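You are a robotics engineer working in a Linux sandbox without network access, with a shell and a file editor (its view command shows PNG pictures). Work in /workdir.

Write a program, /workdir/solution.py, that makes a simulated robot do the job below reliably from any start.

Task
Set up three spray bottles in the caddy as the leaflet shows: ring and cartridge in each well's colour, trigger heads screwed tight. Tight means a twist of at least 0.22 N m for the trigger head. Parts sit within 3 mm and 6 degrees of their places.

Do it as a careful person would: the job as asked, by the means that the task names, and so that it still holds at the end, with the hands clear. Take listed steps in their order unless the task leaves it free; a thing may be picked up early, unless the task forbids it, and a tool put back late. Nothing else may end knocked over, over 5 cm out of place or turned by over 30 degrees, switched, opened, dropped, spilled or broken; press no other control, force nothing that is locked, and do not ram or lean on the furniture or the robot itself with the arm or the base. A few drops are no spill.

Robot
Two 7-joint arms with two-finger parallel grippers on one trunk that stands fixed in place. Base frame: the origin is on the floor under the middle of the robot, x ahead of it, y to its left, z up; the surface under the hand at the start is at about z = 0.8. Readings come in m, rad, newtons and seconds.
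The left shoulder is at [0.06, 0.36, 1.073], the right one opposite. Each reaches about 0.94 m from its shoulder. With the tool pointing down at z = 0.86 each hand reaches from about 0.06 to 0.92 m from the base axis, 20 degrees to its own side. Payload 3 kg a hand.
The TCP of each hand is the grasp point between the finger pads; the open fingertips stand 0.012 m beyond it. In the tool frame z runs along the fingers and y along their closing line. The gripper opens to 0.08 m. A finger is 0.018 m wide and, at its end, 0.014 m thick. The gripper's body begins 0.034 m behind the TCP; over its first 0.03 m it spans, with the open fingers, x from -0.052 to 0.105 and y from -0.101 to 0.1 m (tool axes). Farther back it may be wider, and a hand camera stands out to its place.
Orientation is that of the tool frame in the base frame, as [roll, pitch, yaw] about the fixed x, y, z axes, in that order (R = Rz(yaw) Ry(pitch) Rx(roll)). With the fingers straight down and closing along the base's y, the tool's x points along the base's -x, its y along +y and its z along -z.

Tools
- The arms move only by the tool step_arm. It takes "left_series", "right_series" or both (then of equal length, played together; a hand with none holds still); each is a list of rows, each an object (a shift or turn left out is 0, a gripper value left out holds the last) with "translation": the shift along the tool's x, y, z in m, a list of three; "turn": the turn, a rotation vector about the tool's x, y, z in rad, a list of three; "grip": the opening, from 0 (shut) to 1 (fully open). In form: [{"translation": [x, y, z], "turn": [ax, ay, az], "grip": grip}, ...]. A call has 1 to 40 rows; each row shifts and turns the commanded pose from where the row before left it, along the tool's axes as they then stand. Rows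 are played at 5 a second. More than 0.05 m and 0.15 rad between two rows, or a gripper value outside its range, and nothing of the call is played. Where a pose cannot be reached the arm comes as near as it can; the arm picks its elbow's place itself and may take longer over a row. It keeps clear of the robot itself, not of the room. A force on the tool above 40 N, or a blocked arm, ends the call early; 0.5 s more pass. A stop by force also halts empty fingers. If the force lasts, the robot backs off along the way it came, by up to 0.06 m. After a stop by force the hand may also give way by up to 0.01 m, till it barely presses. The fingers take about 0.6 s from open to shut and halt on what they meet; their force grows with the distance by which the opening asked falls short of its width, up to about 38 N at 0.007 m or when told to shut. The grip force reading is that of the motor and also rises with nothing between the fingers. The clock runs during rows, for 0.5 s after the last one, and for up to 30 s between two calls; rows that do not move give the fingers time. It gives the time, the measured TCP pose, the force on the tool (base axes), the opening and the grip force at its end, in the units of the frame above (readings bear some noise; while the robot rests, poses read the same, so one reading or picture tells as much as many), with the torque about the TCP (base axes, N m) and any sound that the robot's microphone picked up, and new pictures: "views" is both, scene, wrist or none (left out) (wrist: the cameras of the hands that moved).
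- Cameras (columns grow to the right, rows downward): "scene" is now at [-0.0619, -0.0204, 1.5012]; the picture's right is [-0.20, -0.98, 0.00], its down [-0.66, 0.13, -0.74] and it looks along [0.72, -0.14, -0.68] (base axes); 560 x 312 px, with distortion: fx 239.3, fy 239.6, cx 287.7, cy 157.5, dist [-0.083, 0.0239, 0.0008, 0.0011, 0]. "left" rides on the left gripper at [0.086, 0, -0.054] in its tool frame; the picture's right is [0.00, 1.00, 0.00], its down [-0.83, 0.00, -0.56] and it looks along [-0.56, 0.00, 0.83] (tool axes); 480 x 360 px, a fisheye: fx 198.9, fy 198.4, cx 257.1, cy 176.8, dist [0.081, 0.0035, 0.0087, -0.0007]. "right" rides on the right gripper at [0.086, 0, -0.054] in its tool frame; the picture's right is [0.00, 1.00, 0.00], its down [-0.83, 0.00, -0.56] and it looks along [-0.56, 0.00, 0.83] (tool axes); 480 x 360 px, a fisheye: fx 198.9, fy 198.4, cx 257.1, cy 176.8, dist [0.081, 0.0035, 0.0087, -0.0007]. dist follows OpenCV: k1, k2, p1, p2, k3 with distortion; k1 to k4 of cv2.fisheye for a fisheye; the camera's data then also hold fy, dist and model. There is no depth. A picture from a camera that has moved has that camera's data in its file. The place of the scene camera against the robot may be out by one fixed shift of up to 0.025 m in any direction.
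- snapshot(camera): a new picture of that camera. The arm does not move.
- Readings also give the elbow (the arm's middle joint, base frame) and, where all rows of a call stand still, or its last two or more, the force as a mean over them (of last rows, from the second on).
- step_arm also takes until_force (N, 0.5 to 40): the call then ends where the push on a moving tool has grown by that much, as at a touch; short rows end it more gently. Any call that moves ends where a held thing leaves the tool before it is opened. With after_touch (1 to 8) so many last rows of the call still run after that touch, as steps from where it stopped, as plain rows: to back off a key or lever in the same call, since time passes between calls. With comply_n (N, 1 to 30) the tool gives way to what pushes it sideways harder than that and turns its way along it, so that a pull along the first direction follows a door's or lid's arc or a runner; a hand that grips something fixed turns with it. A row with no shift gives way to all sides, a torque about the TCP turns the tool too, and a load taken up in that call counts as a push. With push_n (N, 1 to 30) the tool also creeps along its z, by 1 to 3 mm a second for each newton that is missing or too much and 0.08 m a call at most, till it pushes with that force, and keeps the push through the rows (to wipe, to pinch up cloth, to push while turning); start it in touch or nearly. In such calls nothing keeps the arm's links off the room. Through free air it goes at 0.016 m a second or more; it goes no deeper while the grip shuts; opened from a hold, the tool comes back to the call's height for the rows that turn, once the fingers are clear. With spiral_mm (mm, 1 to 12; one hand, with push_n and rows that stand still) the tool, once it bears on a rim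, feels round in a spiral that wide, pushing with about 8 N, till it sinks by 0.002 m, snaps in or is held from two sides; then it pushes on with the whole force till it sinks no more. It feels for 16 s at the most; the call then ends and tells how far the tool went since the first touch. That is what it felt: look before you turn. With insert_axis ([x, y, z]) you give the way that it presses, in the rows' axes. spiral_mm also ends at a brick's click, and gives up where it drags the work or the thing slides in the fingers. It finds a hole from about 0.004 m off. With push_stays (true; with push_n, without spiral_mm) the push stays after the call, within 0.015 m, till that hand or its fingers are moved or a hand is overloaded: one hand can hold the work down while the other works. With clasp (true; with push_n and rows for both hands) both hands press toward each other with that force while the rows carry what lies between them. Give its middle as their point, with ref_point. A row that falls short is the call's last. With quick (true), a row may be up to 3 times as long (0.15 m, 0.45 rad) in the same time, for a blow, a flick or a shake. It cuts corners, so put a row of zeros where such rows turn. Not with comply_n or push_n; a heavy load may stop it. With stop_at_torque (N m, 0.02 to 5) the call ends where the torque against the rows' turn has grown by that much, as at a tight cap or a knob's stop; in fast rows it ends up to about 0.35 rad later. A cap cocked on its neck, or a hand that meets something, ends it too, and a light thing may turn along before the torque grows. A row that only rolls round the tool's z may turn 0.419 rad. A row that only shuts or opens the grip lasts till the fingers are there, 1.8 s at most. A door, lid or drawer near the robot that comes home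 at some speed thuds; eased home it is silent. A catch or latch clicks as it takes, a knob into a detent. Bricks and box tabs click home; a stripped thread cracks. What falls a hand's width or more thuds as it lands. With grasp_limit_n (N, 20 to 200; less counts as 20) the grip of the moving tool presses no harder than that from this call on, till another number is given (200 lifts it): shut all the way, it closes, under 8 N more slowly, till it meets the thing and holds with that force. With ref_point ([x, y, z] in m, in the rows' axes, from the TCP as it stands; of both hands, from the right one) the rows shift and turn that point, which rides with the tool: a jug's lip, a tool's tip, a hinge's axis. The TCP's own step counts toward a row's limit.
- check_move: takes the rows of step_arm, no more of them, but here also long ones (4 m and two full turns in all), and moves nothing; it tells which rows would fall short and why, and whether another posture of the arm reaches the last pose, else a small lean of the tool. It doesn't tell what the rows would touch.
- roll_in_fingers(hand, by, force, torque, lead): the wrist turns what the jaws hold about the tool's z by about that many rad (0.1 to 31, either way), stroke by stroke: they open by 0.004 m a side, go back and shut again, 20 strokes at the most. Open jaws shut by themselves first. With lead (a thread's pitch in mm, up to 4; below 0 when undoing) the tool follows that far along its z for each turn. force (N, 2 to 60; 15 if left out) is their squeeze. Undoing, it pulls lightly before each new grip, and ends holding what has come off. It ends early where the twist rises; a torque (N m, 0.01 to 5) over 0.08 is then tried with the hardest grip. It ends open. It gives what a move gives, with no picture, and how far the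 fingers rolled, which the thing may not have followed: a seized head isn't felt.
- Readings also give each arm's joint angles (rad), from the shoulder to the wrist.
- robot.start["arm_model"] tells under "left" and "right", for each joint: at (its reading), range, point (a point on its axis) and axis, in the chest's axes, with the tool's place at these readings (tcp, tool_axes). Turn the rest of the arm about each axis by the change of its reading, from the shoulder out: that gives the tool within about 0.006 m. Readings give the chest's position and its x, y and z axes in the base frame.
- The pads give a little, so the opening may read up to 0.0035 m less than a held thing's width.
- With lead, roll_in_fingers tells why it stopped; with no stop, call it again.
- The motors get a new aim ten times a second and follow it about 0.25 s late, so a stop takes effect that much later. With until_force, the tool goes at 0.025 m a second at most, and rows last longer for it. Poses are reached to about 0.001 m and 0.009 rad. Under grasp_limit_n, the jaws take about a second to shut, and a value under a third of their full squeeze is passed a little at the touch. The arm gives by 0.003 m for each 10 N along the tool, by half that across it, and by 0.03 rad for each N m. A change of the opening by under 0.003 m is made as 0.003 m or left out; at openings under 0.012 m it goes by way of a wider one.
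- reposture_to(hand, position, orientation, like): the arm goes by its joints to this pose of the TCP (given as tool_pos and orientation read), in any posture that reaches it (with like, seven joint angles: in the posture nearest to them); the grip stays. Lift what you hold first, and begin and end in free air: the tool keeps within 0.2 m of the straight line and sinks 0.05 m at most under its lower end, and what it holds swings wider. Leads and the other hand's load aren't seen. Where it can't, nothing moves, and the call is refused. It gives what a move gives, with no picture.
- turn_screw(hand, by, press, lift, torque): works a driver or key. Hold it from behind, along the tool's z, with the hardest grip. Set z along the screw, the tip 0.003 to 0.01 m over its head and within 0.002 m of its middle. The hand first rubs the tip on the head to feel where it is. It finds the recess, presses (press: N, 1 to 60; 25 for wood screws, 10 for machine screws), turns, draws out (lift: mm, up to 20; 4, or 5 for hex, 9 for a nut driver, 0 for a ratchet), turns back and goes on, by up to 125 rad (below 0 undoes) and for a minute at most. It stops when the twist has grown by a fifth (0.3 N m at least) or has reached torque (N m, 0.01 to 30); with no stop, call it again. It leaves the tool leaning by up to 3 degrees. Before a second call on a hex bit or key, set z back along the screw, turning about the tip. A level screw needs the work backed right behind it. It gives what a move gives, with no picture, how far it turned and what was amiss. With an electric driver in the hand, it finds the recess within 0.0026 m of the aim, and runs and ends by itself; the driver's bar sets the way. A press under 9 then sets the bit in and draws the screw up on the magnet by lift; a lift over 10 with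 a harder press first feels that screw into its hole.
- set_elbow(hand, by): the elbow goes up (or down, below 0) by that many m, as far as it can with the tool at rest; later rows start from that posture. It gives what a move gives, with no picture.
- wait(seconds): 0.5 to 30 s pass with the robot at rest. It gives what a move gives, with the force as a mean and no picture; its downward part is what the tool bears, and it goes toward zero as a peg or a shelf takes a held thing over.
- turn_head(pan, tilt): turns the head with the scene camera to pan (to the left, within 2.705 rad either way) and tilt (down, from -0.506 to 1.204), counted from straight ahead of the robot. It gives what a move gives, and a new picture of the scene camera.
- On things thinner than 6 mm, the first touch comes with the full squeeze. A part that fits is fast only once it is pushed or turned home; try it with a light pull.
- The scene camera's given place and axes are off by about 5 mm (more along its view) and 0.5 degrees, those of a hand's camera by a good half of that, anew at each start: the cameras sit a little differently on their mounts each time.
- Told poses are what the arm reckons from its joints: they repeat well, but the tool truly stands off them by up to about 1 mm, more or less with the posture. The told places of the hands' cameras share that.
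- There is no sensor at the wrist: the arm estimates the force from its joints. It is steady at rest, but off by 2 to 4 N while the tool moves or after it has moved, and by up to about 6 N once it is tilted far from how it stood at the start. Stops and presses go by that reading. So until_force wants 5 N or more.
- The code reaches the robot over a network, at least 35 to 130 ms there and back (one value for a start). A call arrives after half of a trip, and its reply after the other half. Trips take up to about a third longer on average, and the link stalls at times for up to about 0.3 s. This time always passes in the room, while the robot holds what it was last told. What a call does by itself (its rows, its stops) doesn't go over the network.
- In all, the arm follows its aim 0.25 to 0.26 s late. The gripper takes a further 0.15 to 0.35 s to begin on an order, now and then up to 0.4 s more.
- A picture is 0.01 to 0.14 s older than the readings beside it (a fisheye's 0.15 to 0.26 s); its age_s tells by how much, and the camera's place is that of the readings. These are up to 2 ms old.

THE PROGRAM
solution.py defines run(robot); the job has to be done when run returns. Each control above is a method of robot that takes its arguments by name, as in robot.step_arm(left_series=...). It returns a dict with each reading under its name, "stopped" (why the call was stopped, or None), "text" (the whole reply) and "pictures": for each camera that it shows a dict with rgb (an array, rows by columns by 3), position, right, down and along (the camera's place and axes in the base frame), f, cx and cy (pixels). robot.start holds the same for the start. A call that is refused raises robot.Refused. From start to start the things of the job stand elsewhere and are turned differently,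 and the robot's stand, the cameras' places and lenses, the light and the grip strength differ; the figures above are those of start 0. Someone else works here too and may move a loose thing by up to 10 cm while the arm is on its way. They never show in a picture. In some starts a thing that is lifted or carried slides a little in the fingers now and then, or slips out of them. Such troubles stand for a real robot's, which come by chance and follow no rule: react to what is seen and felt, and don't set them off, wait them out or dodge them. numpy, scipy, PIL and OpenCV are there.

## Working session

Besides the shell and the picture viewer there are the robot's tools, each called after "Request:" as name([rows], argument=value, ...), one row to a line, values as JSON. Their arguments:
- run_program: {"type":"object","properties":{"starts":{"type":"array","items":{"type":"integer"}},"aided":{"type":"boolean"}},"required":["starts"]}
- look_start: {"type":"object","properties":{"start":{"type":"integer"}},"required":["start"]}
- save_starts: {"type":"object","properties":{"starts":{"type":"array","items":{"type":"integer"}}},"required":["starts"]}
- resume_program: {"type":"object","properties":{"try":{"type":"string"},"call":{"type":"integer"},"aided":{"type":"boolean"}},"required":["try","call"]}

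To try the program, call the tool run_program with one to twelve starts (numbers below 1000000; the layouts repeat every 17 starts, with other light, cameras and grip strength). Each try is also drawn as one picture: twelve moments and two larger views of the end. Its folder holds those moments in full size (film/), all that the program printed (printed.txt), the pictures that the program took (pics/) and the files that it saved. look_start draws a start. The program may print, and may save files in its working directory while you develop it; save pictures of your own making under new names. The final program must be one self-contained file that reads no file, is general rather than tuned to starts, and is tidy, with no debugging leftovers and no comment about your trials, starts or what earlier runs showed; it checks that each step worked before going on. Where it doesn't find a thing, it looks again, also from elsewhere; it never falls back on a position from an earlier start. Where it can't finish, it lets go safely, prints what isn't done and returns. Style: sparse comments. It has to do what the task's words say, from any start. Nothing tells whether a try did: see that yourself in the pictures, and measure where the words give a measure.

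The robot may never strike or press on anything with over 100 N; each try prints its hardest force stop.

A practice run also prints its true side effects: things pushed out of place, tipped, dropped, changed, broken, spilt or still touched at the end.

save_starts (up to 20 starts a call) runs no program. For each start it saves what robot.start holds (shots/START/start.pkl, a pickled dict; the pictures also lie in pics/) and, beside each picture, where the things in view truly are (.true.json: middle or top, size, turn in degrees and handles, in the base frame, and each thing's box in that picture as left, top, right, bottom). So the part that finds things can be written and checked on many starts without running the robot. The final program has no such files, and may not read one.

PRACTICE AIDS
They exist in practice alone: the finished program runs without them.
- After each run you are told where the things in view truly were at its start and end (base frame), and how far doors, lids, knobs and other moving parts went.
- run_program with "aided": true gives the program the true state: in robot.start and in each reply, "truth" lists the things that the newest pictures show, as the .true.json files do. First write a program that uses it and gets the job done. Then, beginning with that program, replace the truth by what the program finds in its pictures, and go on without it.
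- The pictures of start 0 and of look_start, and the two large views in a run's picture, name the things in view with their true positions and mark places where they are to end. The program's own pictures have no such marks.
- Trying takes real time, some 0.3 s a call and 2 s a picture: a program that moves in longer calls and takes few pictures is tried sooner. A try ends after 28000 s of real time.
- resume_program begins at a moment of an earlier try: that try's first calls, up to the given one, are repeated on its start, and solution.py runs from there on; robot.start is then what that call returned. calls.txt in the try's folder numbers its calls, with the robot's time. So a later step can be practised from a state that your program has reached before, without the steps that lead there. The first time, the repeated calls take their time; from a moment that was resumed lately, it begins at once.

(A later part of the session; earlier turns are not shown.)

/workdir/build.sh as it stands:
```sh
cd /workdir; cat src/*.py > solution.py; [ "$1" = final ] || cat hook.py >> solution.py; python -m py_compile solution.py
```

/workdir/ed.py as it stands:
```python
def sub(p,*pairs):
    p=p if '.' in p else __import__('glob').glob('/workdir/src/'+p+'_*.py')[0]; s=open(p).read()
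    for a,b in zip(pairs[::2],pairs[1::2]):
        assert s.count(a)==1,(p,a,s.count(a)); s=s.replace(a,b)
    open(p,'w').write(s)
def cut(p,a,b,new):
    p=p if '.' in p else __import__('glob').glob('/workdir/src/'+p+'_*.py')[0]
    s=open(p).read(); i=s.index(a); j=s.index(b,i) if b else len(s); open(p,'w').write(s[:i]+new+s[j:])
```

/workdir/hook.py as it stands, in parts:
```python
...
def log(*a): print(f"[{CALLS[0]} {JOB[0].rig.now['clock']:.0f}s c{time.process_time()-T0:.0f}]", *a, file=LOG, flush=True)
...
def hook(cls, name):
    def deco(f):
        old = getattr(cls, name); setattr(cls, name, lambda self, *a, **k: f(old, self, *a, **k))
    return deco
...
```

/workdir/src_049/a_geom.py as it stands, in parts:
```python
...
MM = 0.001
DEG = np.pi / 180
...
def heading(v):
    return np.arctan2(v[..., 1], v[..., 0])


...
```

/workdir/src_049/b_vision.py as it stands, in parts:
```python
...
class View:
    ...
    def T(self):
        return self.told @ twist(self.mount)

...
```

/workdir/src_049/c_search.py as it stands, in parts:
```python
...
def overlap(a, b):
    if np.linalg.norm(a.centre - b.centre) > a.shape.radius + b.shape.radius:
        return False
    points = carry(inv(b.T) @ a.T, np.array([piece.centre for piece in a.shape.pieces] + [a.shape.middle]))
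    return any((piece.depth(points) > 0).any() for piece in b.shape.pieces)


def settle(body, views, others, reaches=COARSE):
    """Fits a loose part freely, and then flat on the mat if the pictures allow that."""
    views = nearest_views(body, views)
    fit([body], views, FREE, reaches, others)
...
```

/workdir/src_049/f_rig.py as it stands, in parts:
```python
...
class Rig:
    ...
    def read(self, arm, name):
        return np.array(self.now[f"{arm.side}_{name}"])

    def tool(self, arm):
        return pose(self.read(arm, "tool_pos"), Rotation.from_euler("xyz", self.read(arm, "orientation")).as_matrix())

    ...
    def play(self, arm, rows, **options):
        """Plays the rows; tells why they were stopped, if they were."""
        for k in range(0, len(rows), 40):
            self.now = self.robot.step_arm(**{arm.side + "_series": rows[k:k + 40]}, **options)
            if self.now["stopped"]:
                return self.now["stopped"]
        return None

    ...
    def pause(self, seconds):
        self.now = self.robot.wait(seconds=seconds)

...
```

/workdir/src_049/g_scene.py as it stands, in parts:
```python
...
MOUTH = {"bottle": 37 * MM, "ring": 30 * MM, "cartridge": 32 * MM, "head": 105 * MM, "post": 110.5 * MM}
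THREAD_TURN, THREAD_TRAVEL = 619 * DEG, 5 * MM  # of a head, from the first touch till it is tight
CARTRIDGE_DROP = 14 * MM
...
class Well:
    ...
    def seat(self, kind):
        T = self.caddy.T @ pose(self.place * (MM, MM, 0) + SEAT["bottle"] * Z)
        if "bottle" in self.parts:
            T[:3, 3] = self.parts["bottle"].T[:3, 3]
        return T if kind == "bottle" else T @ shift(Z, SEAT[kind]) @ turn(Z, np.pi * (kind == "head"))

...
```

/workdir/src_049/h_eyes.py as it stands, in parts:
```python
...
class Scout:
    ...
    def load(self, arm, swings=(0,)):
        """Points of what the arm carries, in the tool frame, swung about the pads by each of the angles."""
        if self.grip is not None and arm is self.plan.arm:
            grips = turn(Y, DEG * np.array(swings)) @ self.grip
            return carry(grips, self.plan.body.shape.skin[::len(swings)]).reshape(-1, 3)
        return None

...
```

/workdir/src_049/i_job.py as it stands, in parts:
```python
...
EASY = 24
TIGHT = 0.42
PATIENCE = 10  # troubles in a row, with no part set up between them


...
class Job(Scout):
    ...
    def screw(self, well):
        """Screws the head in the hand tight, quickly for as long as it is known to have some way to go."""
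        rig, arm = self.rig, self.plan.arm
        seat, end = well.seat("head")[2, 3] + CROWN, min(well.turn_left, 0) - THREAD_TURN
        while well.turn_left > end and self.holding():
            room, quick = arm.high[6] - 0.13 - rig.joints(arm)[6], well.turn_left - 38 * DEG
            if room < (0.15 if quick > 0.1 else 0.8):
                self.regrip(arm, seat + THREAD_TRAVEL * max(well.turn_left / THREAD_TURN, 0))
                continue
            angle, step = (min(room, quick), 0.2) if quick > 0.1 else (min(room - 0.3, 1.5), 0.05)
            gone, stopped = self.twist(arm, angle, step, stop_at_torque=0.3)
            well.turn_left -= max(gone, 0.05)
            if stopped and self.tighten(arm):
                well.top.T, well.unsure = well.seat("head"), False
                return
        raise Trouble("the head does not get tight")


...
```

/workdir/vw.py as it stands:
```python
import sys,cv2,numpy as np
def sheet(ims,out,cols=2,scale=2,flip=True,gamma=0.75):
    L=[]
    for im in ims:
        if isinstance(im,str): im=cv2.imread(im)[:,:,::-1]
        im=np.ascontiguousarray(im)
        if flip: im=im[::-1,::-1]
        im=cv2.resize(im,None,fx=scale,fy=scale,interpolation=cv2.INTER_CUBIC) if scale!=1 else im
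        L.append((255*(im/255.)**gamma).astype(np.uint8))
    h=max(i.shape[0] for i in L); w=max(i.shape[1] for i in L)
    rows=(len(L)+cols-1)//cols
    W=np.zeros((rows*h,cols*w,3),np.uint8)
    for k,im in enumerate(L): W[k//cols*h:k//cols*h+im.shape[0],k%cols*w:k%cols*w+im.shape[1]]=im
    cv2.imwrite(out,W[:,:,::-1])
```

```bash
cd /workdir; grep -n -B6 -A6 "stop:.*force on the tool\|40 N" runs/049_start219/log.txt | cut -c1-200 | head -50; echo; grep -n "SCREW\|twist\|tighten" runs/049_start220/log.txt | cut -c1-140
```

```text
64-[244 448s c41]   grip #43 w34.8 s0.58 tube 0.84 [-0.   0.8 -1.9] [-0.  -1.2 -0.4] err[ 0.5  0.3 -0.1] tilt 1/1 yaw -104.0
65-[244 448s c41]   track post #43 s0.72 d[-0.4 -0.2] -0.0 
66-[250 464s c41]   enter left -0.0 w34.8 err[ 0.5  0.3 -0.1] tilt 1/1 yaw -104.0
67-[254 470s c41]   track head #45 s0.60 d[0.5 0.7] 1.5 err[ 0.3  1.8 -0.8] tilt 0/0 yaw -103.0
68-[254 470s c41] PLAN head [ 102 -116   81] -> well [-34   0  18] right cost 1 rough False w21 o44 z149 tilt 0/0
69-[262 481s c41]   track head #46 s0.72 d[-0.2 -1.3] 0.8 err[ 0.1  0.4 -0.8] tilt 0/0 yaw -103.0
70:[264 485s c41]   stop: step_arm stopped in row 1 (right hand): the force on the tool passed its limit at 40 N (the reading
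71-[269 497s c42]   grip #47 w18.5 s0.60 tube 0.91 [-0.7 -2.6  0.6] [ 1.  -0.2  0. ] err[-0.1  0.5 -0. ] tilt 1/1 yaw 169.0
72-[269 497s c42]   track caddy #47 s0.84 d[0.2 0.1] -0.0 err[ 0.1  0.3 -1.3] tilt 0/0 yaw -90.0
73-[269 497s c42]   track blue cartridge #47 s0.88 d[-0.6 -0.3] 0.0 err[-0.3  0.2 -0.4] tilt 0/0 yaw 46.0
74-[275 512s c42]   enter left 0.2 w18.5 err[-0.1  0.5 -0. ] tilt 1/1 yaw 169.0
75-[275 512s c42]   SCREW from -100.7 z0.9788 j7 -1.16
76-[276 516s c42]   twist 178 z0.9775 tq 0.17 w18.5

78:[264 529s c60]   SCREW from -100.8 z0.9791 j7 -0.95
79:[265 535s c60]   twist 166 z0.9775 tq -0.03 w18.3
80:[268 546s c60]   twist 179 z0.9713 tq -0.09 w21.1
81:[271 558s c60]   twist 180 z0.9692 tq 0.10 w21.1
82:[274 567s c60]   twist 56 z0.9688 tq 0.10 w21.1
84:[275 572s c60]   twist 51 z0.9685 tq -0.09 w21.1
85:[277 574s c60]   tighten True steps 2 tq 0.52
86:[277 574s c60]   SCREWED to -15.7
109:[336 703s c73]   SCREW from -100.8 z0.9790 j7 -1.15
110:[337 706s c73]   twist 177 z0.9773 tq -0.03 w18.3
111:[340 719s c73]   twist 180 z0.9714 tq 0.00 w21.1
112:[343 729s c73]   twist 180 z0.9698 tq -0.06 w21.1
114:[346 737s c73]   twist 20 z0.9695 tq -0.02 w21.1
115:[347 738s c73]   tighten False steps 1 tq -0.06
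117:[348 739s c73]   twist 6 z0.9686 tq 0.03 w21.1
118:[350 741s c73]   tighten False steps 2 tq 0.01
119:[351 742s c73]   twist 18 z0.9681 tq -0.02 w21.1
121:[352 746s c73]   twist 36 z0.9681 tq 0.05 w21.1
122:[354 748s c73]   tighten True steps 2 tq 0.52
123:[354 748s c73]   SCREWED to -5.0
147:[417 884s c84]   SCREW from -101.2 z0.9802 j7 -0.77
148:[418 889s c84]   twist 156 z0.9787 tq -0.03 w18.3
150:[421 900s c84]   twist 92 z0.9718 tq -0.02 w21.1
151:[424 903s c84]   tighten False steps 3 tq 0.07
152:[425 905s c84]   twist 85 z0.9709 tq 0.06 w21.1
153:[428 916s c84]   twist 177 z0.9695 tq -0.07 w21.1
154:[431 924s c84]   twist 71 z0.9689 tq -0.03 w21.1
156:[432 929s c84]   twist 37 z0.9690 tq -0.01 w21.1
157:[435 932s c84]   tighten True steps 3 tq 0.48
158:[435 932s c84]   SCREWED to -8.5
```

```bash
cd /workdir; grep "PLAN\|TROUBLE\|FOUND\|grip #\|stop:\|slide off" runs/049_start225/log.txt | grep -v "torque against\|stop: step_arm.*twist" | cut -c1-230 | awk '/PLAN head/{f=1} f' | head -120
```

```text
[46 68s c32] PLAN head [156   5  23] -> mat [  28 -150   39] right cost 39 rough True w12 o27 z146 tilt 9/13
[57 118s c34]   stop: step_arm stopped in row 4 (right hand): F; the 
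[57 121s c34]   slide off [  41.9   -6.1 -134.8] [-0.1 -0.1 -0.4] [2.8 0.3 1. ]
[57 121s c34] TROUBLE the right hand was stopped or lost its part on the way up
[59 122s c36]   stop: step_arm stopped in row 3 (right hand): F; the 
[59 125s c36]   slide off [  44.6    0.6 -128.5] [-0.2  0.  -0.1] [5.  0.8 0.2]
[60 125s c37]   stop: step_arm stopped in row 3 (right hand): F; the 
[60 128s c37]   slide off [  44.5    0.5 -128.8] [ 0.1 -0.2 -0.1] [ 6.1  2.6 -0.4]
[62 130s c37]   stop: step_arm stopped in row 1 (right hand): F; the 
[62 131s c37]   slide off [ 0.8 -0.3 16.5] [-0.2  0.1 -0.2] [6.7 0.2 0.8]
[64 140s c37]   slide off [-1.9 -0.5 -0.2] [0. 0. 0.] [-0.2  0.1 -0.7]
[79 162s c40] FOUND hH[ -4 371]t105:0.77 bR[  56 -167]t0:0.80 gC[ 124 -263]t0:0.76 bC[ -44 -371]t0:0.74 rC[-127 -332]t0:0.74 rR[-155 -189]t0:0.73 gR[  20 -371]t0:0.73 hH[-114  -14]t101:0.73 bB[ -5 232]t0:0.70 bB[-121  185]t0:0.64 
[79 162s c58] PLAN head [156   4  20] -> mat [-114 -147   39] right cost 37 rough True w12 o24 z147 tilt 13/13
[90 203s c59]   stop: step_arm stopped in row 2 (right hand): F; the 
[90 206s c59]   slide off [  43.9   -7.6 -128.2] [-0.   0.  -0.1] [0.  0.  0.6]
[90 206s c59] TROUBLE the right hand was stopped or lost its part on the way up
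[92 207s c61]   stop: step_arm stopped in row 3 (right hand): F; the 
[92 210s c61]   slide off [  44.    -7.4 -128.6] [0. 0. 0.] [0.4 0.  0. ]
[93 210s c62]   stop: step_arm stopped in row 3 (right hand): F; the 
[93 213s c62]   slide off [  44.2   -7.6 -129. ] [-0.1  0.  -0.2] [ 1.4 -0.5 -1.4]
[95 214s c62]   stop: step_arm stopped in row 1 (right hand): F; the 
[95 216s c62]   slide off [ 0.4 -0.4 15.8] [ 0.1 -0.3 -0.1] [ 1.6 -0.5  0. ]
[111 238s c65] FOUND hH[ -4 372]t105:0.77 bR[  56 -167]t0:0.79 gC[ 124 -263]t0:0.76 bC[ -44 -371]t0:0.74 rC[-127 -332]t0:0.74 rR[-155 -189]t0:0.73 gR[  20 -371]t0:0.73 hH[-114  -14]t101:0.73 bB[ -6 232]t0:0.70 bB[-121  185]t0:0.64
[111 238s c80] PLAN head [154   8  25] -> mat [ 125 -308   39] right cost 72 rough True w59 o73 z127 tilt 13/12
[118 270s c80]   slide off [-1.4  0.2 -1.2] [ 0.1  0.  -0. ] [ 0.7 -1.4 -0.6]
[121 287s c82]   slide off [ 2.3  0.2 -1.1] [0. 0. 0.] [-0.1 -2.  -0.1]
[127 297s c82]   slide off [-1.1 -0.2  1.4] [-0.5  0.3 -0.4] [-1.1 -1.4  2. ]
[131 306s c83] PLAN bottle [-121  185   58] -> well [ -35 -100    4] right cost 1 rough False w49 o66 z82 tilt 0/0
[146 331s c83]   slide off [ 0.1 -0.2  4.1] [0.1 0.  0.1] [-4.  -0.6  8.9]
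[148 336s c83]   slide off [-0.9  0.2 -4.7] [0. 0. 0.] [-0.4  1.2 -0.9]
[150 337s c84] PLAN bottle [ -6 232  58] -> well [-35   0   4] right cost 1 rough False w49 o66 z82 tilt 0/0
[166 370s c86] PLAN bottle [155 190  58] -> mat [ -90 -250    0] right cost 3 rough True w28 o44 z109 tilt 38/38
[183 403s c87]   slide off [-0.4  0.7  2.2] [ 0.2 -0.4 -0.1] [ 0.3 -0.1  2. ]
[187 409s c87] PLAN bottle [ -91 -250   58] -> well [-34 100   4] right cost 0 rough False w49 o66 z82 tilt 0/0
[208 444s c89] PLAN red ring [-155 -189    6] -> well [-34 100  91] right cost 3 rough False w44 o58 z14 tilt 0/0
[228 479s c90] PLAN green ring [  20 -371    6] -> well [ -35 -101   91] right cost 3 rough False w44 o58 z14 tilt 0/0
[247 512s c91] PLAN blue ring [  56 -167    6] -> well [-34   0  91] right cost 4 rough False w44 o58 z14 tilt 0/0
[267 546s c92] PLAN blue cartridge [ -44 -371   25] -> well [-34   0  89] right cost 2 rough False w28 o42 z48 tilt 0/0
[287 578s c93] PLAN red cartridge [-127 -332   25] -> well [-35  99  89] right cost 2 rough False w28 o42 z48 tilt 0/0
[304 609s c94] PLAN green cartridge [ 124 -263   25] -> well [ -35 -100   89] right cost 2 rough False w28 o42 z48 tilt 0/0
[321 640s c95] PLAN head [  47 -294   24] -> post [ 115 -120    4] right cost 17 rough False w36 o45 z103 tilt 16/85
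[331 658s c97]   grip #56 w34.5 s0.64 tube 0.68 [ 0.6  0.9 -0.3] [-0.   0.3 -0.5] err[0.7 0.7 1.1] tilt 1/2 yaw -102.0
[333 663s c97]   stop: step_arm stopped in row 7 (right hand): F; the 
[333 665s c97]   slide off [0.6 0.7 9.1] [ 0.5 -0.1  0. ] [-0.3  3.1  0.4]
[336 668s c98]   grip #57 w34.5 s0.56 tube 0.65 [ 0.2 -0.4  1.5] [0.  0.9 0.2] err[1.1 1.6 1. ] tilt 1/3 yaw -103.0
[339 678s c99]   slide off [-0.7 -1.3 -1.3] [ 0.4 -0.2 -0.2] [-4.   2.4 -0.5]
[341 679s c100]   grip #58 w34.5 s0.68  [ 11.4   0.1 -16.7] [ 0.  -9.1  0. ] err[0.7 0.8 0.1] tilt 9/10 yaw -102.0
[344 683s c101]   grip #59 w34.5 s0.44 tube 0.75 [ 11.3   0.  -14.7] [ 0.  -7.7  0. ] err[ 1.   0.5 -0.1] tilt 8/10 yaw -101.0
[347 690s c101]   stop: step_arm stopped in row 4 (right hand): the held thing left the tool; the commanded pose is now the
[347 692s c101]   slide off [-0.8 -1.4 10.2] [ 0.3 -0.1  0.3] [-2.4  2.4  1.6]
[350 695s c103]   grip #60 NONE err[  1.    3.3 -16.4] tilt 0/30 yaw -116.0
[350 695s c103] TROUBLE the head has swung in the fingers
[357 704s c104]   stop: step_arm stopped in row 16 (right hand): F; the
[357 708s c104]   slide off [ 0.4  0.3 36.6] [-0.1  0.1  0.3] [-1.9  0.1 -0.9]
[358 708s c104]   stop: step_arm stopped in row 5 (right hand): F; the 
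[358 710s c104]   slide off [-0.1  0.6 31.5] [-0.1  0.1  0.3] [ 0.5 -0.4 -1.3]
[362 716s c105] PLAN head [  54 -253   24] -> post [ 115 -120    4] right cost 17 rough False w36 o45 z103 tilt 16/85
[374 736s c107]   grip #64 w34.5 s0.47 tube 0.68 [ 0.1 -1.9 -1.9] [ 0.1 -1.1  1.1] err[ 0.4 -0.8  0.9] tilt 2/1 yaw -104.0
[379 746s c108]   grip #65 w34.5 s0.73  [ 0.4 -0.   4.5] [ 0.   2.4 -0. ] err[0.1 0.2 0.3] tilt 2/1 yaw -104.0
[384 762s c109] PLAN head [ 102 -115   81] -> well [-34   0  18] right cost 14 rough False w21 o44 z149 tilt 13/13
[398 788s c110]   grip #68 w18.9 s0.60 tube 0.83 [ 1.1 -0.7 -1.8] [0.2 0.1 0. ] err[-0.2 -1.4  0.6] tilt 0/0 yaw 169.0
[404 803s c110]   slide off [0.2 0.1 2.2] [-0.1  0.1 -0. ] [ 0.2 -0.7  0.4]
[421 846s c110]   stop: step_arm stopped in row 5 (right hand): the torque grew by the amount asked; the commanded pose is 
[425 852s c110]   stop: step_arm stopped in row 17 (right hand): the torque grew by the amount asked; the commanded pose is
[429 864s c110]   slide off [ 1.1 -0.4 -5.6] [-0.  -0.1 -1.5] [ 1.  -1.4 -1.7]
[431 865s c118] PLAN head [ -4 372  23] -> mat [  8 377  39] left cost 22 rough True w4 o15 z73 tilt 22/34
[437 882s c118] TROUBLE the head is no longer where it was
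[459 914s c120] FOUND hH[ -7 376]t105:0.81 hH[-114  -14]t101:0.73 missing [] fixed 2
[459 914s c128] PLAN head [ -7 376  23] -> mat [-75 389  39] left cost 23 rough True w4 o20 z73 tilt 21/32
[478 958s c129]   slide off [0.6 0.2 1.6] [-0.2  0.  -0.1] [-0.3  0.6  2. ]
[482 964s c129] PLAN head [-49 315  24] -> post [ 115 -120    4] right cost 18 rough False w36 o45 z103 tilt 16/85
[497 993s c131]   grip #81 w34.5 s0.51 tube 0.68 [ 0.2  0.7 -1. ] [-0.  -0.6 -0.4] err[ 0.4 -0.4  0.7] tilt 1/1 yaw -105.0
[507 1017s c132] PLAN head [ 102 -115   81] -> well [ -34 -101   18] right cost 16 rough False w21 o44 z149 tilt 13/13
[521 1044s c133]   grip #85 w18.9 s0.62 tube 0.88 [ 1.1  0.4 -0.9] [-0.2  0.2 -0.1] err[-0.  -0.6  0.5] tilt 0/0 yaw 169.0
[527 1060s c133]   slide off [ 0.7 -0.1  2. ] [ 0.  -0.  -0.2] [-0.2 -0.8  4.7]
[545 1106s c133]   stop: step_arm stopped in row 16 (right hand): the torque grew by the amount asked; the commanded pose is
[550 1122s c133]   slide off [ 0.7  0.1 -5.2] [ 0.1  0.4 -1.4] [-0.2 -0.2 -0.4]
[552 1123s c138] PLAN head [-114  -14   25] -> mat [ -15 -325   39] right cost 24 rough True w59 o71 z124 tilt 12/15
[561 1139s c139]   stop: step_arm stopped in row 8 (right hand): the held thing left the tool; the commanded pose is now the
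[561 1141s c139]   slide off [  6.5  -2.2 -34.3] [ 0.  -0.1  0.1] [ 0.   1.  -1.6]
[561 1141s c139] TROUBLE the right hand was stopped or lost its part on the way up
[579 1171s c142] FOUND hH[-122  -16]t102:0.69 missing [] fixed 2
[579 1171s c148] PLAN head [-122  -16   25] -> mat [  11 -246   39] right cost 23 rough True w59 o76 z123 tilt 10/13
[595 1216s c148]   slide off [-0.1 -0.1  3.4] [-0.3  0.1  0.2] [0.7 0.5 6.8]
[597 1221s c148]   slide off [-0.2  0.1 -3.3] [0. 0. 0.] [-1.9 -0.2 -0.7]
[599 1222s c149] PLAN head [ -64 -258   24] -> post [ 115 -120    4] right cost 17 rough False w36 o45 z103 tilt 16/85
[611 1243s c150]   grip #98 w34.5 s0.43 tube 0.75 [-0.7 -0.7 -7.3] [-0.  -4.   0.4] err[ 0.2 -1.4  0.2] tilt 4/2 yaw -106.0
[621 1265s c151] PLAN head [ 101 -114   81] -> well [-34  99  18] right cost 16 rough False w21 o44 z149 tilt 13/13
[633 1287s c151]   stop: reposture_to stopped (right hand): the held thing left the tool; the commanded pose is now the measured heard: thud
[633 1289s c151] TROUBLE the right arm did not get there (stopped (right hand): the held thing left the tool; the commanded pose is now the measured one)
[650 1314s c154] FOUND hH[ 51 -76]t76:0.77 missing [] fixed 2
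[650 1314s c181] PLAN head [ 51 -76  17] -> mat [ -27 -207   39] right cost 40 rough True w4 o18 z35 tilt 50/30
[659 1356s c182]   stop: step_arm stopped in row 24 (right hand): F; the
[659 1362s c182]   slide off [  0.  -13.6  10.6] [-0.2  0.3  0.4] [-1.9  3.5  1.3]
[659 1362s c182] TROUBLE the hand met something on its way to the head
[674 1383s c184] FOUND hH[ 51 -75]t75:0.72 missing [] fixed 2
[674 1383s c213] PLAN head [ 51 -75  17] -> mat [ -15 -175   39] right cost 48 rough True w12 o19 z148 tilt 8/31
[682 1422s c213]   stop: step_arm stopped in row 29 (right hand): F; the
[682 1428s c213]   slide off [-0.2  0.7  4. ] [-0.6 -0.1 -0.2] [0.4 0.4 3.1]
[682 1428s c213] TROUBLE the hand met something on its way to the head
[700 1463s c215] FOUND hH[ 52 -75]t75:0.73 missing [] fixed 2
[700 1463s c242] PLAN head [ 52 -75  16] -> mat [-181 -229   39] right cost 65 rough True w4 o12 z42 tilt 10/36
[708 1508s c242]   slide off [ 1.5 -0.6  3.6] [ 0.1 -0.5  0.2] [ 0.3 -2.4  0.5]
[710 1511s c242] TROUBLE the fingers missed the head
[712 1522s c242]   slide off [-2.8  0.8 -4.2] [ 0.  -0.   0.5] [ 1.2 -0.9  0.4]
[729 1546s c244] FOUND hH[ 50 -76]t73:0.71 missing [] fixed 2
[729 1546s c272] PLAN head [ 50 -76  17] -> mat [-181 -229   39] right cost 53 rough True w4 o16 z49 tilt 7/38
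[750 1622s c274] PLAN head [-130 -288   24] -> post [ 115 -120    4] right cost 17 rough False w36 o45 z103 tilt 16/85
[764 1649s c276]   grip #128 w34.5 s0.38 tube 0.68 [ 0.6 -1.1  5.7] [0.1 3.2 0.6] err[0.3 1.1 0.5] tilt 3/1 yaw 74.0
[769 1660s c277]   grip #129 w34.2 s0.70  [  6.   -0.  -18.9] [  0.  -10.1  -0. ] err[-0.2 -0.6  0.4] tilt 10/10 yaw 74.0
[772 1664s c279]   grip #130 w34.2 s0.49 tube 0.54 [  5.8   0.2 -16.9] [ 0.  -8.8 -0.2] err[-0.6  0.2 -0. ] tilt 9/10 yaw 74.0
[782 1686s c279] TROUBLE the head is not where it was put
[798 1710s c280] FOUND hH[ 127 -124]t0:0.69 missing [] fixed 2
[798 1710s c280] PLAN head [ 127 -124   83] -> well [-33  99  18] right cost 16 rough False w21 o44 z149 tilt 13/13
[809 1734s c282]   grip #138 w18.6 s0.53 tube 0.85 [-0.2 -0.6 -1.8] [ 0.2  0.4 -0.1] err[-0.2 -0.5  2.1] tilt 0/1 yaw 169.0
[815 1749s c282]   slide off [-0.4  0.3  3.4] [-0.1  0.  -0.1] [-1.3 -0.6  3.9]
[817 1754s c282]   slide off [-0.6 -0.1 -2.9] [0. 0. 0.] [-1.6 -0.1 -0.1]
[835 1796s c282]   stop: step_arm stopped in row 18 (right hand): the torque grew by the amount asked; the commanded pose is
[839 1809s c282]   slide off [-0.  -0.2 -5.2] [-0.   0.  -1.4] [-1.1 -1.5 -0.1]
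```

```bash
cd /workdir; ls shots/0 shots/0/pics runs/049_start220; python - <<'E'
import json,glob
f=sorted(glob.glob('/workdir/shots/0/pics/*.true.json'))[0]; d=json.load(open(f))
print(type(d), list(d)[:10] if isinstance(d,dict) else '')
L=d if isinstance(d,list) else d.get('things')
for t in L[:30]: print({k:v for k,v in t.items() if k!='box'})
E
```

```text
runs/049_start220:
calls.txt
dev.pkl
film
film.png
log.txt
pics
printed.txt
solution.py
start.pkl

shots/0:
pics
start.pkl

shots/0/pics:
000_left.json
000_left.png
000_left.true.json
000_right.json
000_right.png
000_right.true.json
000_scene.json
000_scene.png
000_scene.true.json
<class 'dict'> ['time_s', 'things']
{'name': 'square bottle', 'centre': [0.708, 0.218, 0.87], 'size': [0.05, 0.05, 0.116], 'yaw': 151.0, 'tilt': 0, 'foot_top_z': [0.812, 0.928]}
{'name': 'red code ring', 'centre': [0.638, -0.525, 0.816], 'size': [0.044, 0.044, 0.013], 'yaw': -102.0, 'tilt': 31, 'foot_top_z': [0.798, 0.835]}
{'name': 'red refill cartridge', 'centre': [0.762, -0.319, 0.836], 'size': [0.027, 0.027, 0.049], 'yaw': 104.0, 'tilt': 0, 'foot_top_z': [0.812, 0.861]}
{'name': 'square bottle', 'centre': [0.782, 0.032, 0.87], 'size': [0.05, 0.05, 0.116], 'yaw': -8.0, 'tilt': 0, 'foot_top_z': [0.812, 0.928]}
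{'name': 'blue code ring', 'centre': [0.846, -0.381, 0.818], 'size': [0.044, 0.044, 0.013], 'yaw': -4.0, 'tilt': 0, 'foot_top_z': [0.812, 0.825]}
{'name': 'blue refill cartridge', 'centre': [0.782, -0.368, 0.836], 'size': [0.027, 0.027, 0.049], 'yaw': 179.0, 'tilt': 0, 'foot_top_z': [0.812, 0.861]}
{'name': 'square bottle', 'centre': [0.828, 0.172, 0.87], 'size': [0.05, 0.05, 0.116], 'yaw': -155.0, 'tilt': 0, 'foot_top_z': [0.812, 0.928]}
{'name': 'green code ring', 'centre': [0.748, -0.507, 0.818], 'size': [0.044, 0.044, 0.013], 'yaw': 48.0, 'tilt': 0, 'foot_top_z': [0.812, 0.825]}
{'name': 'green refill cartridge', 'centre': [0.564, -0.09, 0.836], 'size': [0.027, 0.027, 0.049], 'yaw': 172.0, 'tilt': 0, 'foot_top_z': [0.812, 0.861]}
{'name': 'trigger head', 'centre': [0.872, 0.093, 0.836], 'size': [0.036, 0.076, 0.156], 'yaw': -99.0, 'tilt': 101, 'foot_top_z': [0.803, 0.869]}
{'name': 'trigger head', 'centre': [0.583, -0.27, 0.836], 'size': [0.036, 0.076, 0.156], 'yaw': 68.0, 'tilt': 101, 'foot_top_z': [0.803, 0.869]}
{'name': 'trigger head', 'centre': [0.819, -0.186, 0.836], 'size': [0.036, 0.076, 0.156], 'yaw': 145.0, 'tilt': 101, 'foot_top_z': [0.803, 0.869]}
{'name': 'bottle caddy', 'centre': [0.685, -0.13, 0.833], 'size': [0.359, 0.072, 0.041], 'yaw': -90.0, 'tilt': 0, 'foot_top_z': [0.812, 0.853]}
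{'name': 'bottle caddy leaflet', 'centre': [0.709, 0.513, 0.933], 'size': [0.42, 0.193, 0.265], 'yaw': -77.0, 'tilt': 0, 'foot_top_z': [0.8, 1.065]}
{'name': 'bottle caddy board', 'centre': [0.72, -0.13, 0.863], 'size': [0.78, 0.32, 0.126], 'yaw': -90.0, 'tilt': 0, 'foot_top_z': [0.8, 0.926]}
```

View /workdir/runs/049_start220/film.png

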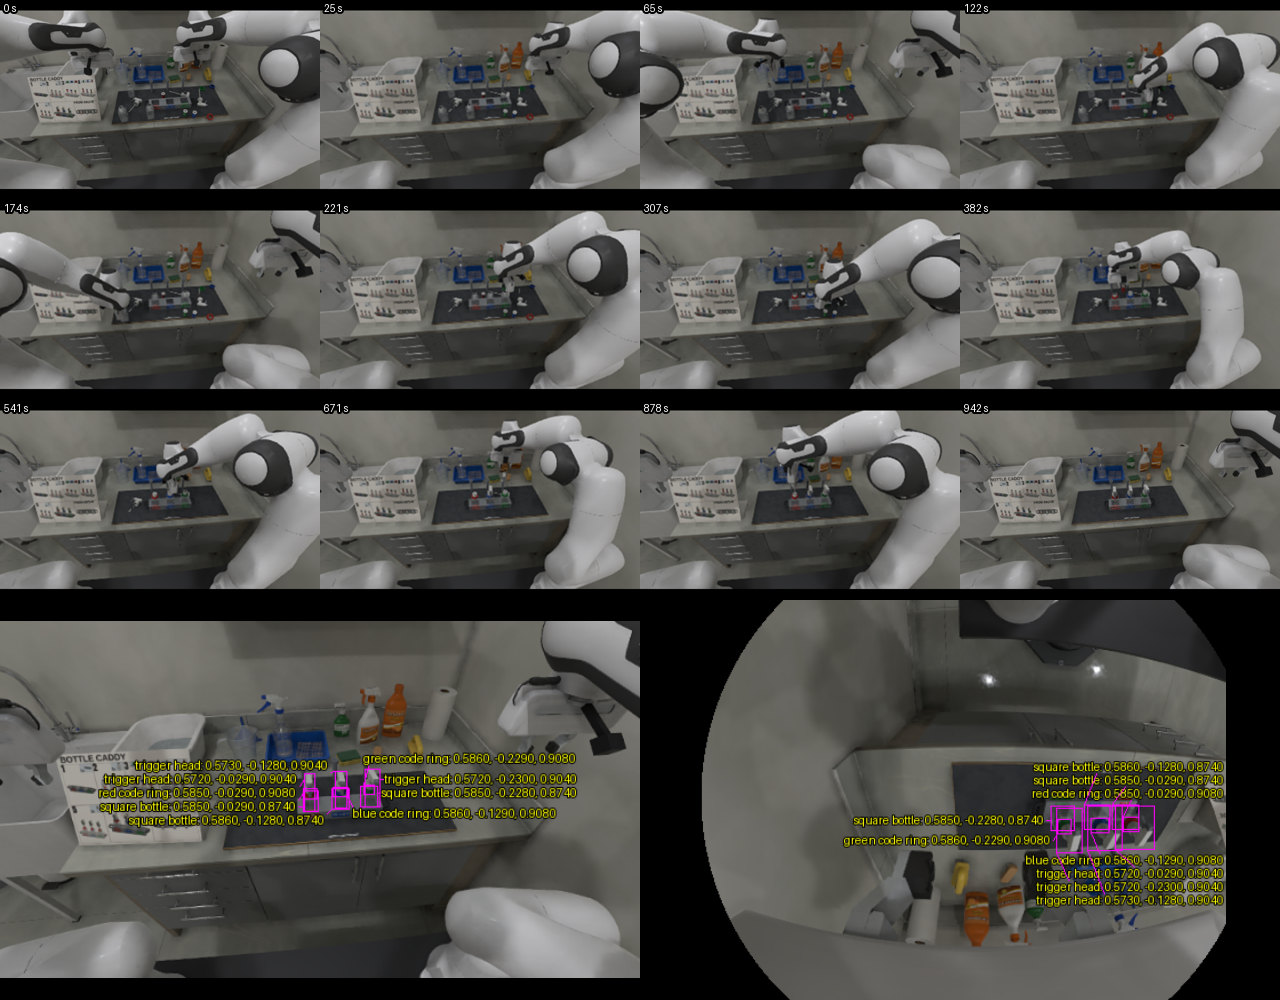

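```bash
cd /workdir; cat > t65.py <<'E'
from dev import *
import re,glob
for run in sorted(glob.glob('runs/049_start*')):
    L=open(run+'/log.txt').read()
    S=re.findall(r'SCREW from ([-\d.]+).*?tighten True steps (\d) tq ([-\d.]+)\n[^\n]*SCREWED to ([-\d.]+)\n(?:[^\n]*\n){0,3}?[^\n]*track head #\d+ s[\d.]+ d\[[^\]]*\] ([-\d.]+) [^\n]*yaw ([-\d.]+)',L,re.S)
    print(run[-3:],' | '.join(f'from {a} n{n} tq {t} hand {h} seen {s} true {float(y)+90:.0f} wind {float(y)+90-float(h):.1f}' for a,n,t,h,s,y in S))
E
python t65.py
```

```text
218 from -101.0 n3 tq 0.50 hand -11.2 seen -1.9 true -2 wind 9.2 | from -101.0 n3 tq 0.66 hand -8.6 seen 2.5 true 2 wind 10.6 | from -100.9 n3 tq 0.67 hand -10.3 seen 0.7 true 0 wind 10.3
219 from -100.7 n2 tq 0.66 hand -9.9 seen 2.0 true 1 wind 10.9 | from -100.9 n2 tq 0.50 hand -8.6 seen 2.1 true 2 wind 10.6 | from -101.1 n2 tq 0.87 hand -11.4 seen 0.9 true 0 wind 11.4
220 from -100.8 n2 tq 0.52 hand -15.7 seen -5.0 true -6 wind 9.7 | from -100.8 n2 tq 0.52 hand -5.0 seen 3.4 true 3 wind 8.0 | from -101.2 n3 tq 0.48 hand -8.5 seen -0.2 true -1 wind 7.5
221 from -100.7 n2 tq 0.61 hand -13.0 seen -1.5 true -1 wind 12.0 | from -101.0 n2 tq 0.57 hand -10.5 seen 0.2 true 0 wind 10.5 | from -100.7 n2 tq 0.58 hand -10.7 seen -0.3 true -1 wind 9.7
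222 from -101.2 n3 tq 0.63 hand -12.1 seen -0.5 true -1 wind 11.1 | from -101.0 n3 tq 0.65 hand -11.4 seen 0.9 true 0 wind 11.4 | from -101.1 n2 tq 0.49 hand -7.2 seen 3.6 true 2 wind 9.2
223 from -101.2 n3 tq 0.54 hand -12.5 seen -0.7 true -1 wind 11.5 | from -100.8 n3 tq 0.49 hand -12.1 seen -0.3 true -1 wind 11.1 | from -101.2 n2 tq 0.45 hand -9.7 seen 1.3 true 0 wind 9.7
224 from -100.7 n1 tq 0.48 hand -10.1 seen -0.1 true 0 wind 10.1 | from -100.9 n2 tq 0.46 hand -8.3 seen 2.4 true 2 wind 10.3 | from -101.0 n1 tq 0.48 hand -10.5 seen -0.4 true -1 wind 9.5
225 from -100.6 n2 tq 0.62 hand -7.4 seen 2.6 true 3 wind 10.4 | from -101.4 n3 tq 0.52 hand -8.1 seen 0.8 true 0 wind 8.1 | from -101.2 n2 tq 0.65 hand -10.1 seen 0.1 true -1 wind 9.1
226 from -101.0 n1 tq 0.46 hand -9.2 seen 1.6 true 1 wind 10.2 | from -101.3 n1 tq 0.53 hand -9.4 seen 0.6 true 0 wind 9.4 | from -100.8 n2 tq 0.62 hand -10.2 seen 1.4 true 1 wind 11.2
227 from -100.8 n2 tq 0.48 hand -11.3 seen -1.3 true -1 wind 10.3 | from -101.1 n2 tq 0.65 hand -9.8 seen 1.5 true 2 wind 11.8 | from -101.4 n3 tq 0.52 hand -12.1 seen -0.6 true -1 wind 11.1
228 from -100.8 n5 tq 0.58 hand -7.9 seen 2.6 true 2 wind 9.9 | from -101.0 n2 tq 0.58 hand -8.7 seen 1.5 true 1 wind 9.7 | from -101.2 n2 tq 0.78 hand -2.7 seen -0.8 true -1 wind 1.7
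229 from -100.9 n2 tq 0.53 hand -10.4 seen 1.4 true 1 wind 11.4 | from -101.2 n4 tq 0.49 hand -15.0 seen -0.8 true -1 wind 14.0 | from -101.0 n3 tq 0.45 hand -13.3 seen -1.4 true -2 wind 11.3
```

```bash
cd /workdir; python - <<'E'
from ed import *
sub('g','THREAD_TURN, THREAD_TRAVEL = 619 * DEG','THREAD_TURN, THREAD_TRAVEL = 614 * DEG')
sub('i','''TIGHT = 0.42
''','''TIGHT = 0.42
WIND_UP, WELL_PLAY = 10 * DEG, 5 * DEG  # what the hand gives at that twist, and how far a bottle turns in its well
''','''        return False

    def screw(''','''        return False

    def square_up(self, arm):
        """Takes the twist and the push off a tight head, and turns its bottle back to the middle of its play."""
        unwind, back = ([{"turn": [0, 0, -angle / 2]}] * 2 + [{}] for angle in (WIND_UP, WELL_PLAY))
        self.rig.play(arm, unwind + [{"translation": [0, 0, -4 * MM]}, {}] + back)

    def screw(''','''well.seat("head"), False
                return''','''well.seat("head"), False
                self.square_up(arm)
                return''','well.turn_left - 38 * DEG','well.turn_left - 33 * DEG')
E
grep "PLAN head" runs/049_start220/log.txt | cut -c1-120
cat > ex/sq.py <<'E'

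@hook(Job, "square_up")
def _(old, self, arm):
    rig = self.rig
    def st(tag):
        rig.pause(1.0); T = rig.tool(arm); r = rig.robot.snapshot(camera="scene")
        tr = [t for t in r.get("truth") or [] if t["name"] in ("square bottle", "trigger head") and np.linalg.norm(np.array(t["centre"][:2]) - T[:2, 3]) < 0.03] + [t for t in r.get("truth") or [] if t["name"] == "bottle caddy"]
        log("  SQ", tag, f"yaw {heading(T[:3,0])/DEG:.1f} z {T[2,3]*1000:.1f} tq {rig.read(arm,'torque')[2]:.2f} f {rig.read(arm,'wrist_force')}", [(t["name"][-6:], t["yaw"], t["centre"]) for t in tr])
    st("tight"); old(self, arm); st("back")
    if not hasattr(self, "once"):
        self.once = 1
        for k in range(8):
            rig.play(arm, [{"turn": [0, 0, 2 * DEG]}, {}, {}], push_n=10); log(f"  SQ step yaw {heading(rig.tool(arm)[:3,0])/DEG:.1f} tq {rig.read(arm,'torque')[2]:.2f}")
        st("again"); old(self, arm); st("back")
E
```

```text
[208 400s c54] PLAN head [  -1 -240   25] -> mat [ 120 -250   39] right cost 8 rough True w4 o22 z75 tilt 18/19
[225 443s c56] PLAN head [  69 -309   24] -> post [ 115 -120    4] right cost 4 rough False w36 o45 z103 tilt 16/85
[246 488s c58] PLAN head [ 102 -115   81] -> well [-34   0  18] right cost 1 rough False w21 o44 z149 tilt 0/0
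[281 581s c68] PLAN head [-28 256  25] -> mat [ 100 -189   39] right cost 9 rough False w36 o45 z103 tilt 4/4
[298 622s c70] PLAN head [  50 -248   24] -> post [ 115 -120    4] right cost 4 rough False w36 o45 z103 tilt 16/85
[318 662s c72] PLAN head [ 102 -115   81] -> well [ -35 -100   18] right cost 3 rough False w21 o44 z149 tilt 0/0
[358 755s c80] PLAN head [ 62 -86  25] -> mat [ 191 -247   39] right cost 10 rough True w59 o70 z124 tilt 12/12
[376 798s c81] PLAN head [ 113 -259   24] -> post [ 115 -120    4] right cost 4 rough False w36 o45 z103 tilt 16/85
[398 842s c83] PLAN head [ 102 -115   81] -> well [-35 100  19] right cost 3 rough False w21 o44 z149 tilt 0/0
```

```bash
cd /workdir; echo "049_start220 246" > resume.txt; sh build.sh && cat ex/sq.py >> solution.py
```

```text
(no output)
```

Request:
resume_program(try="049_start220", call=246, aided=true)

```text
start 220: the program ran to its end; ended at 994 s after 241 calls; force stops 0; side effects: none; picture: runs/050_start220/film.png
truly, at the start (base frame, m): square bottle middle [0.495, 0.008, 0.87], turned 96.0 degrees; red code ring middle [0.451, -0.38, 0.815], turned -73.0 degrees; red refill cartridge middle [0.66, -0.091, 0.836], turned -175.0 degrees; square bottle middle [0.714, 0.146, 0.87], turned 108.0 degrees; blue code ring middle [0.753, -0.506, 0.818], turned 120.0 degrees; blue refill cartridge middle [0.465, -0.273, 0.836], turned 122.0 degrees; square bottle middle [0.491, 0.176, 0.87], turned 7.0 degrees; green code ring middle [0.734, -0.413, 0.818], turned 163.0 degrees; green refill cartridge middle [0.482, -0.216, 0.836], turned -149.0 degrees; trigger head middle [0.683, -0.216, 0.836], turned -110.0 degrees; trigger head middle [0.591, 0.125, 0.836],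 turned -28.0 degrees; trigger head middle [0.62, -0.371, 0.836], turned 166.0 degrees; bottle caddy middle [0.585, -0.13, 0.833], turned -90.0 degrees; bottle caddy board middle [0.62, -0.13, 0.863], turned -90.0 degrees; bottle caddy leaflet middle [0.604, 0.539, 0.933], turned -93.0 degrees; sponge middle [0.89, -0.21, 0.816]
truly, at the end (base frame, m): square bottle middle [0.586, -0.23, 0.874], turned 89.0 degrees; red code ring middle [0.587, -0.03, 0.908], turned 51.0 degrees; square bottle middle [0.587, -0.03, 0.874], turned 90.0 degrees; blue code ring middle [0.586, -0.129, 0.908], turned 173.0 degrees; square bottle middle [0.586, -0.129, 0.874], turned -2.0 degrees; green code ring middle [0.586, -0.23, 0.908], turned -108.0 degrees; trigger head middle [0.574, -0.033, 0.904], turned -78.0 degrees; trigger head middle [0.573, -0.231, 0.904], turned -85.0 degrees; trigger head middle [0.573, -0.13, 0.904], turned -86.0 degrees
truly, parts that move: kitchen cleaner trigger turns from 0 (shut) to 20 (open) degrees: -0 at the start, -0 to -0 on the way, -0 at the end; blue trigger turns from 0 (shut) to 30 (open) degrees: -0 at the start, -0 to -0 on the way, -0 at the end; left double base unit door turns from 0 (shut) to 108 (open) degrees: 0 at the start, 0 to 0 on the way, 0 at the end; top drawer slides from 0 (shut) to 475 (open) mm: 0 at the start, 0 to 0 on the way, 0 at the end; right double base unit door turns from 0 (shut) to 108 (open) degrees: 0 at the start, 0 to 0 on the way, 0 at the end
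Trying again: the head is not where it was put.
All three bottles are set up.
```

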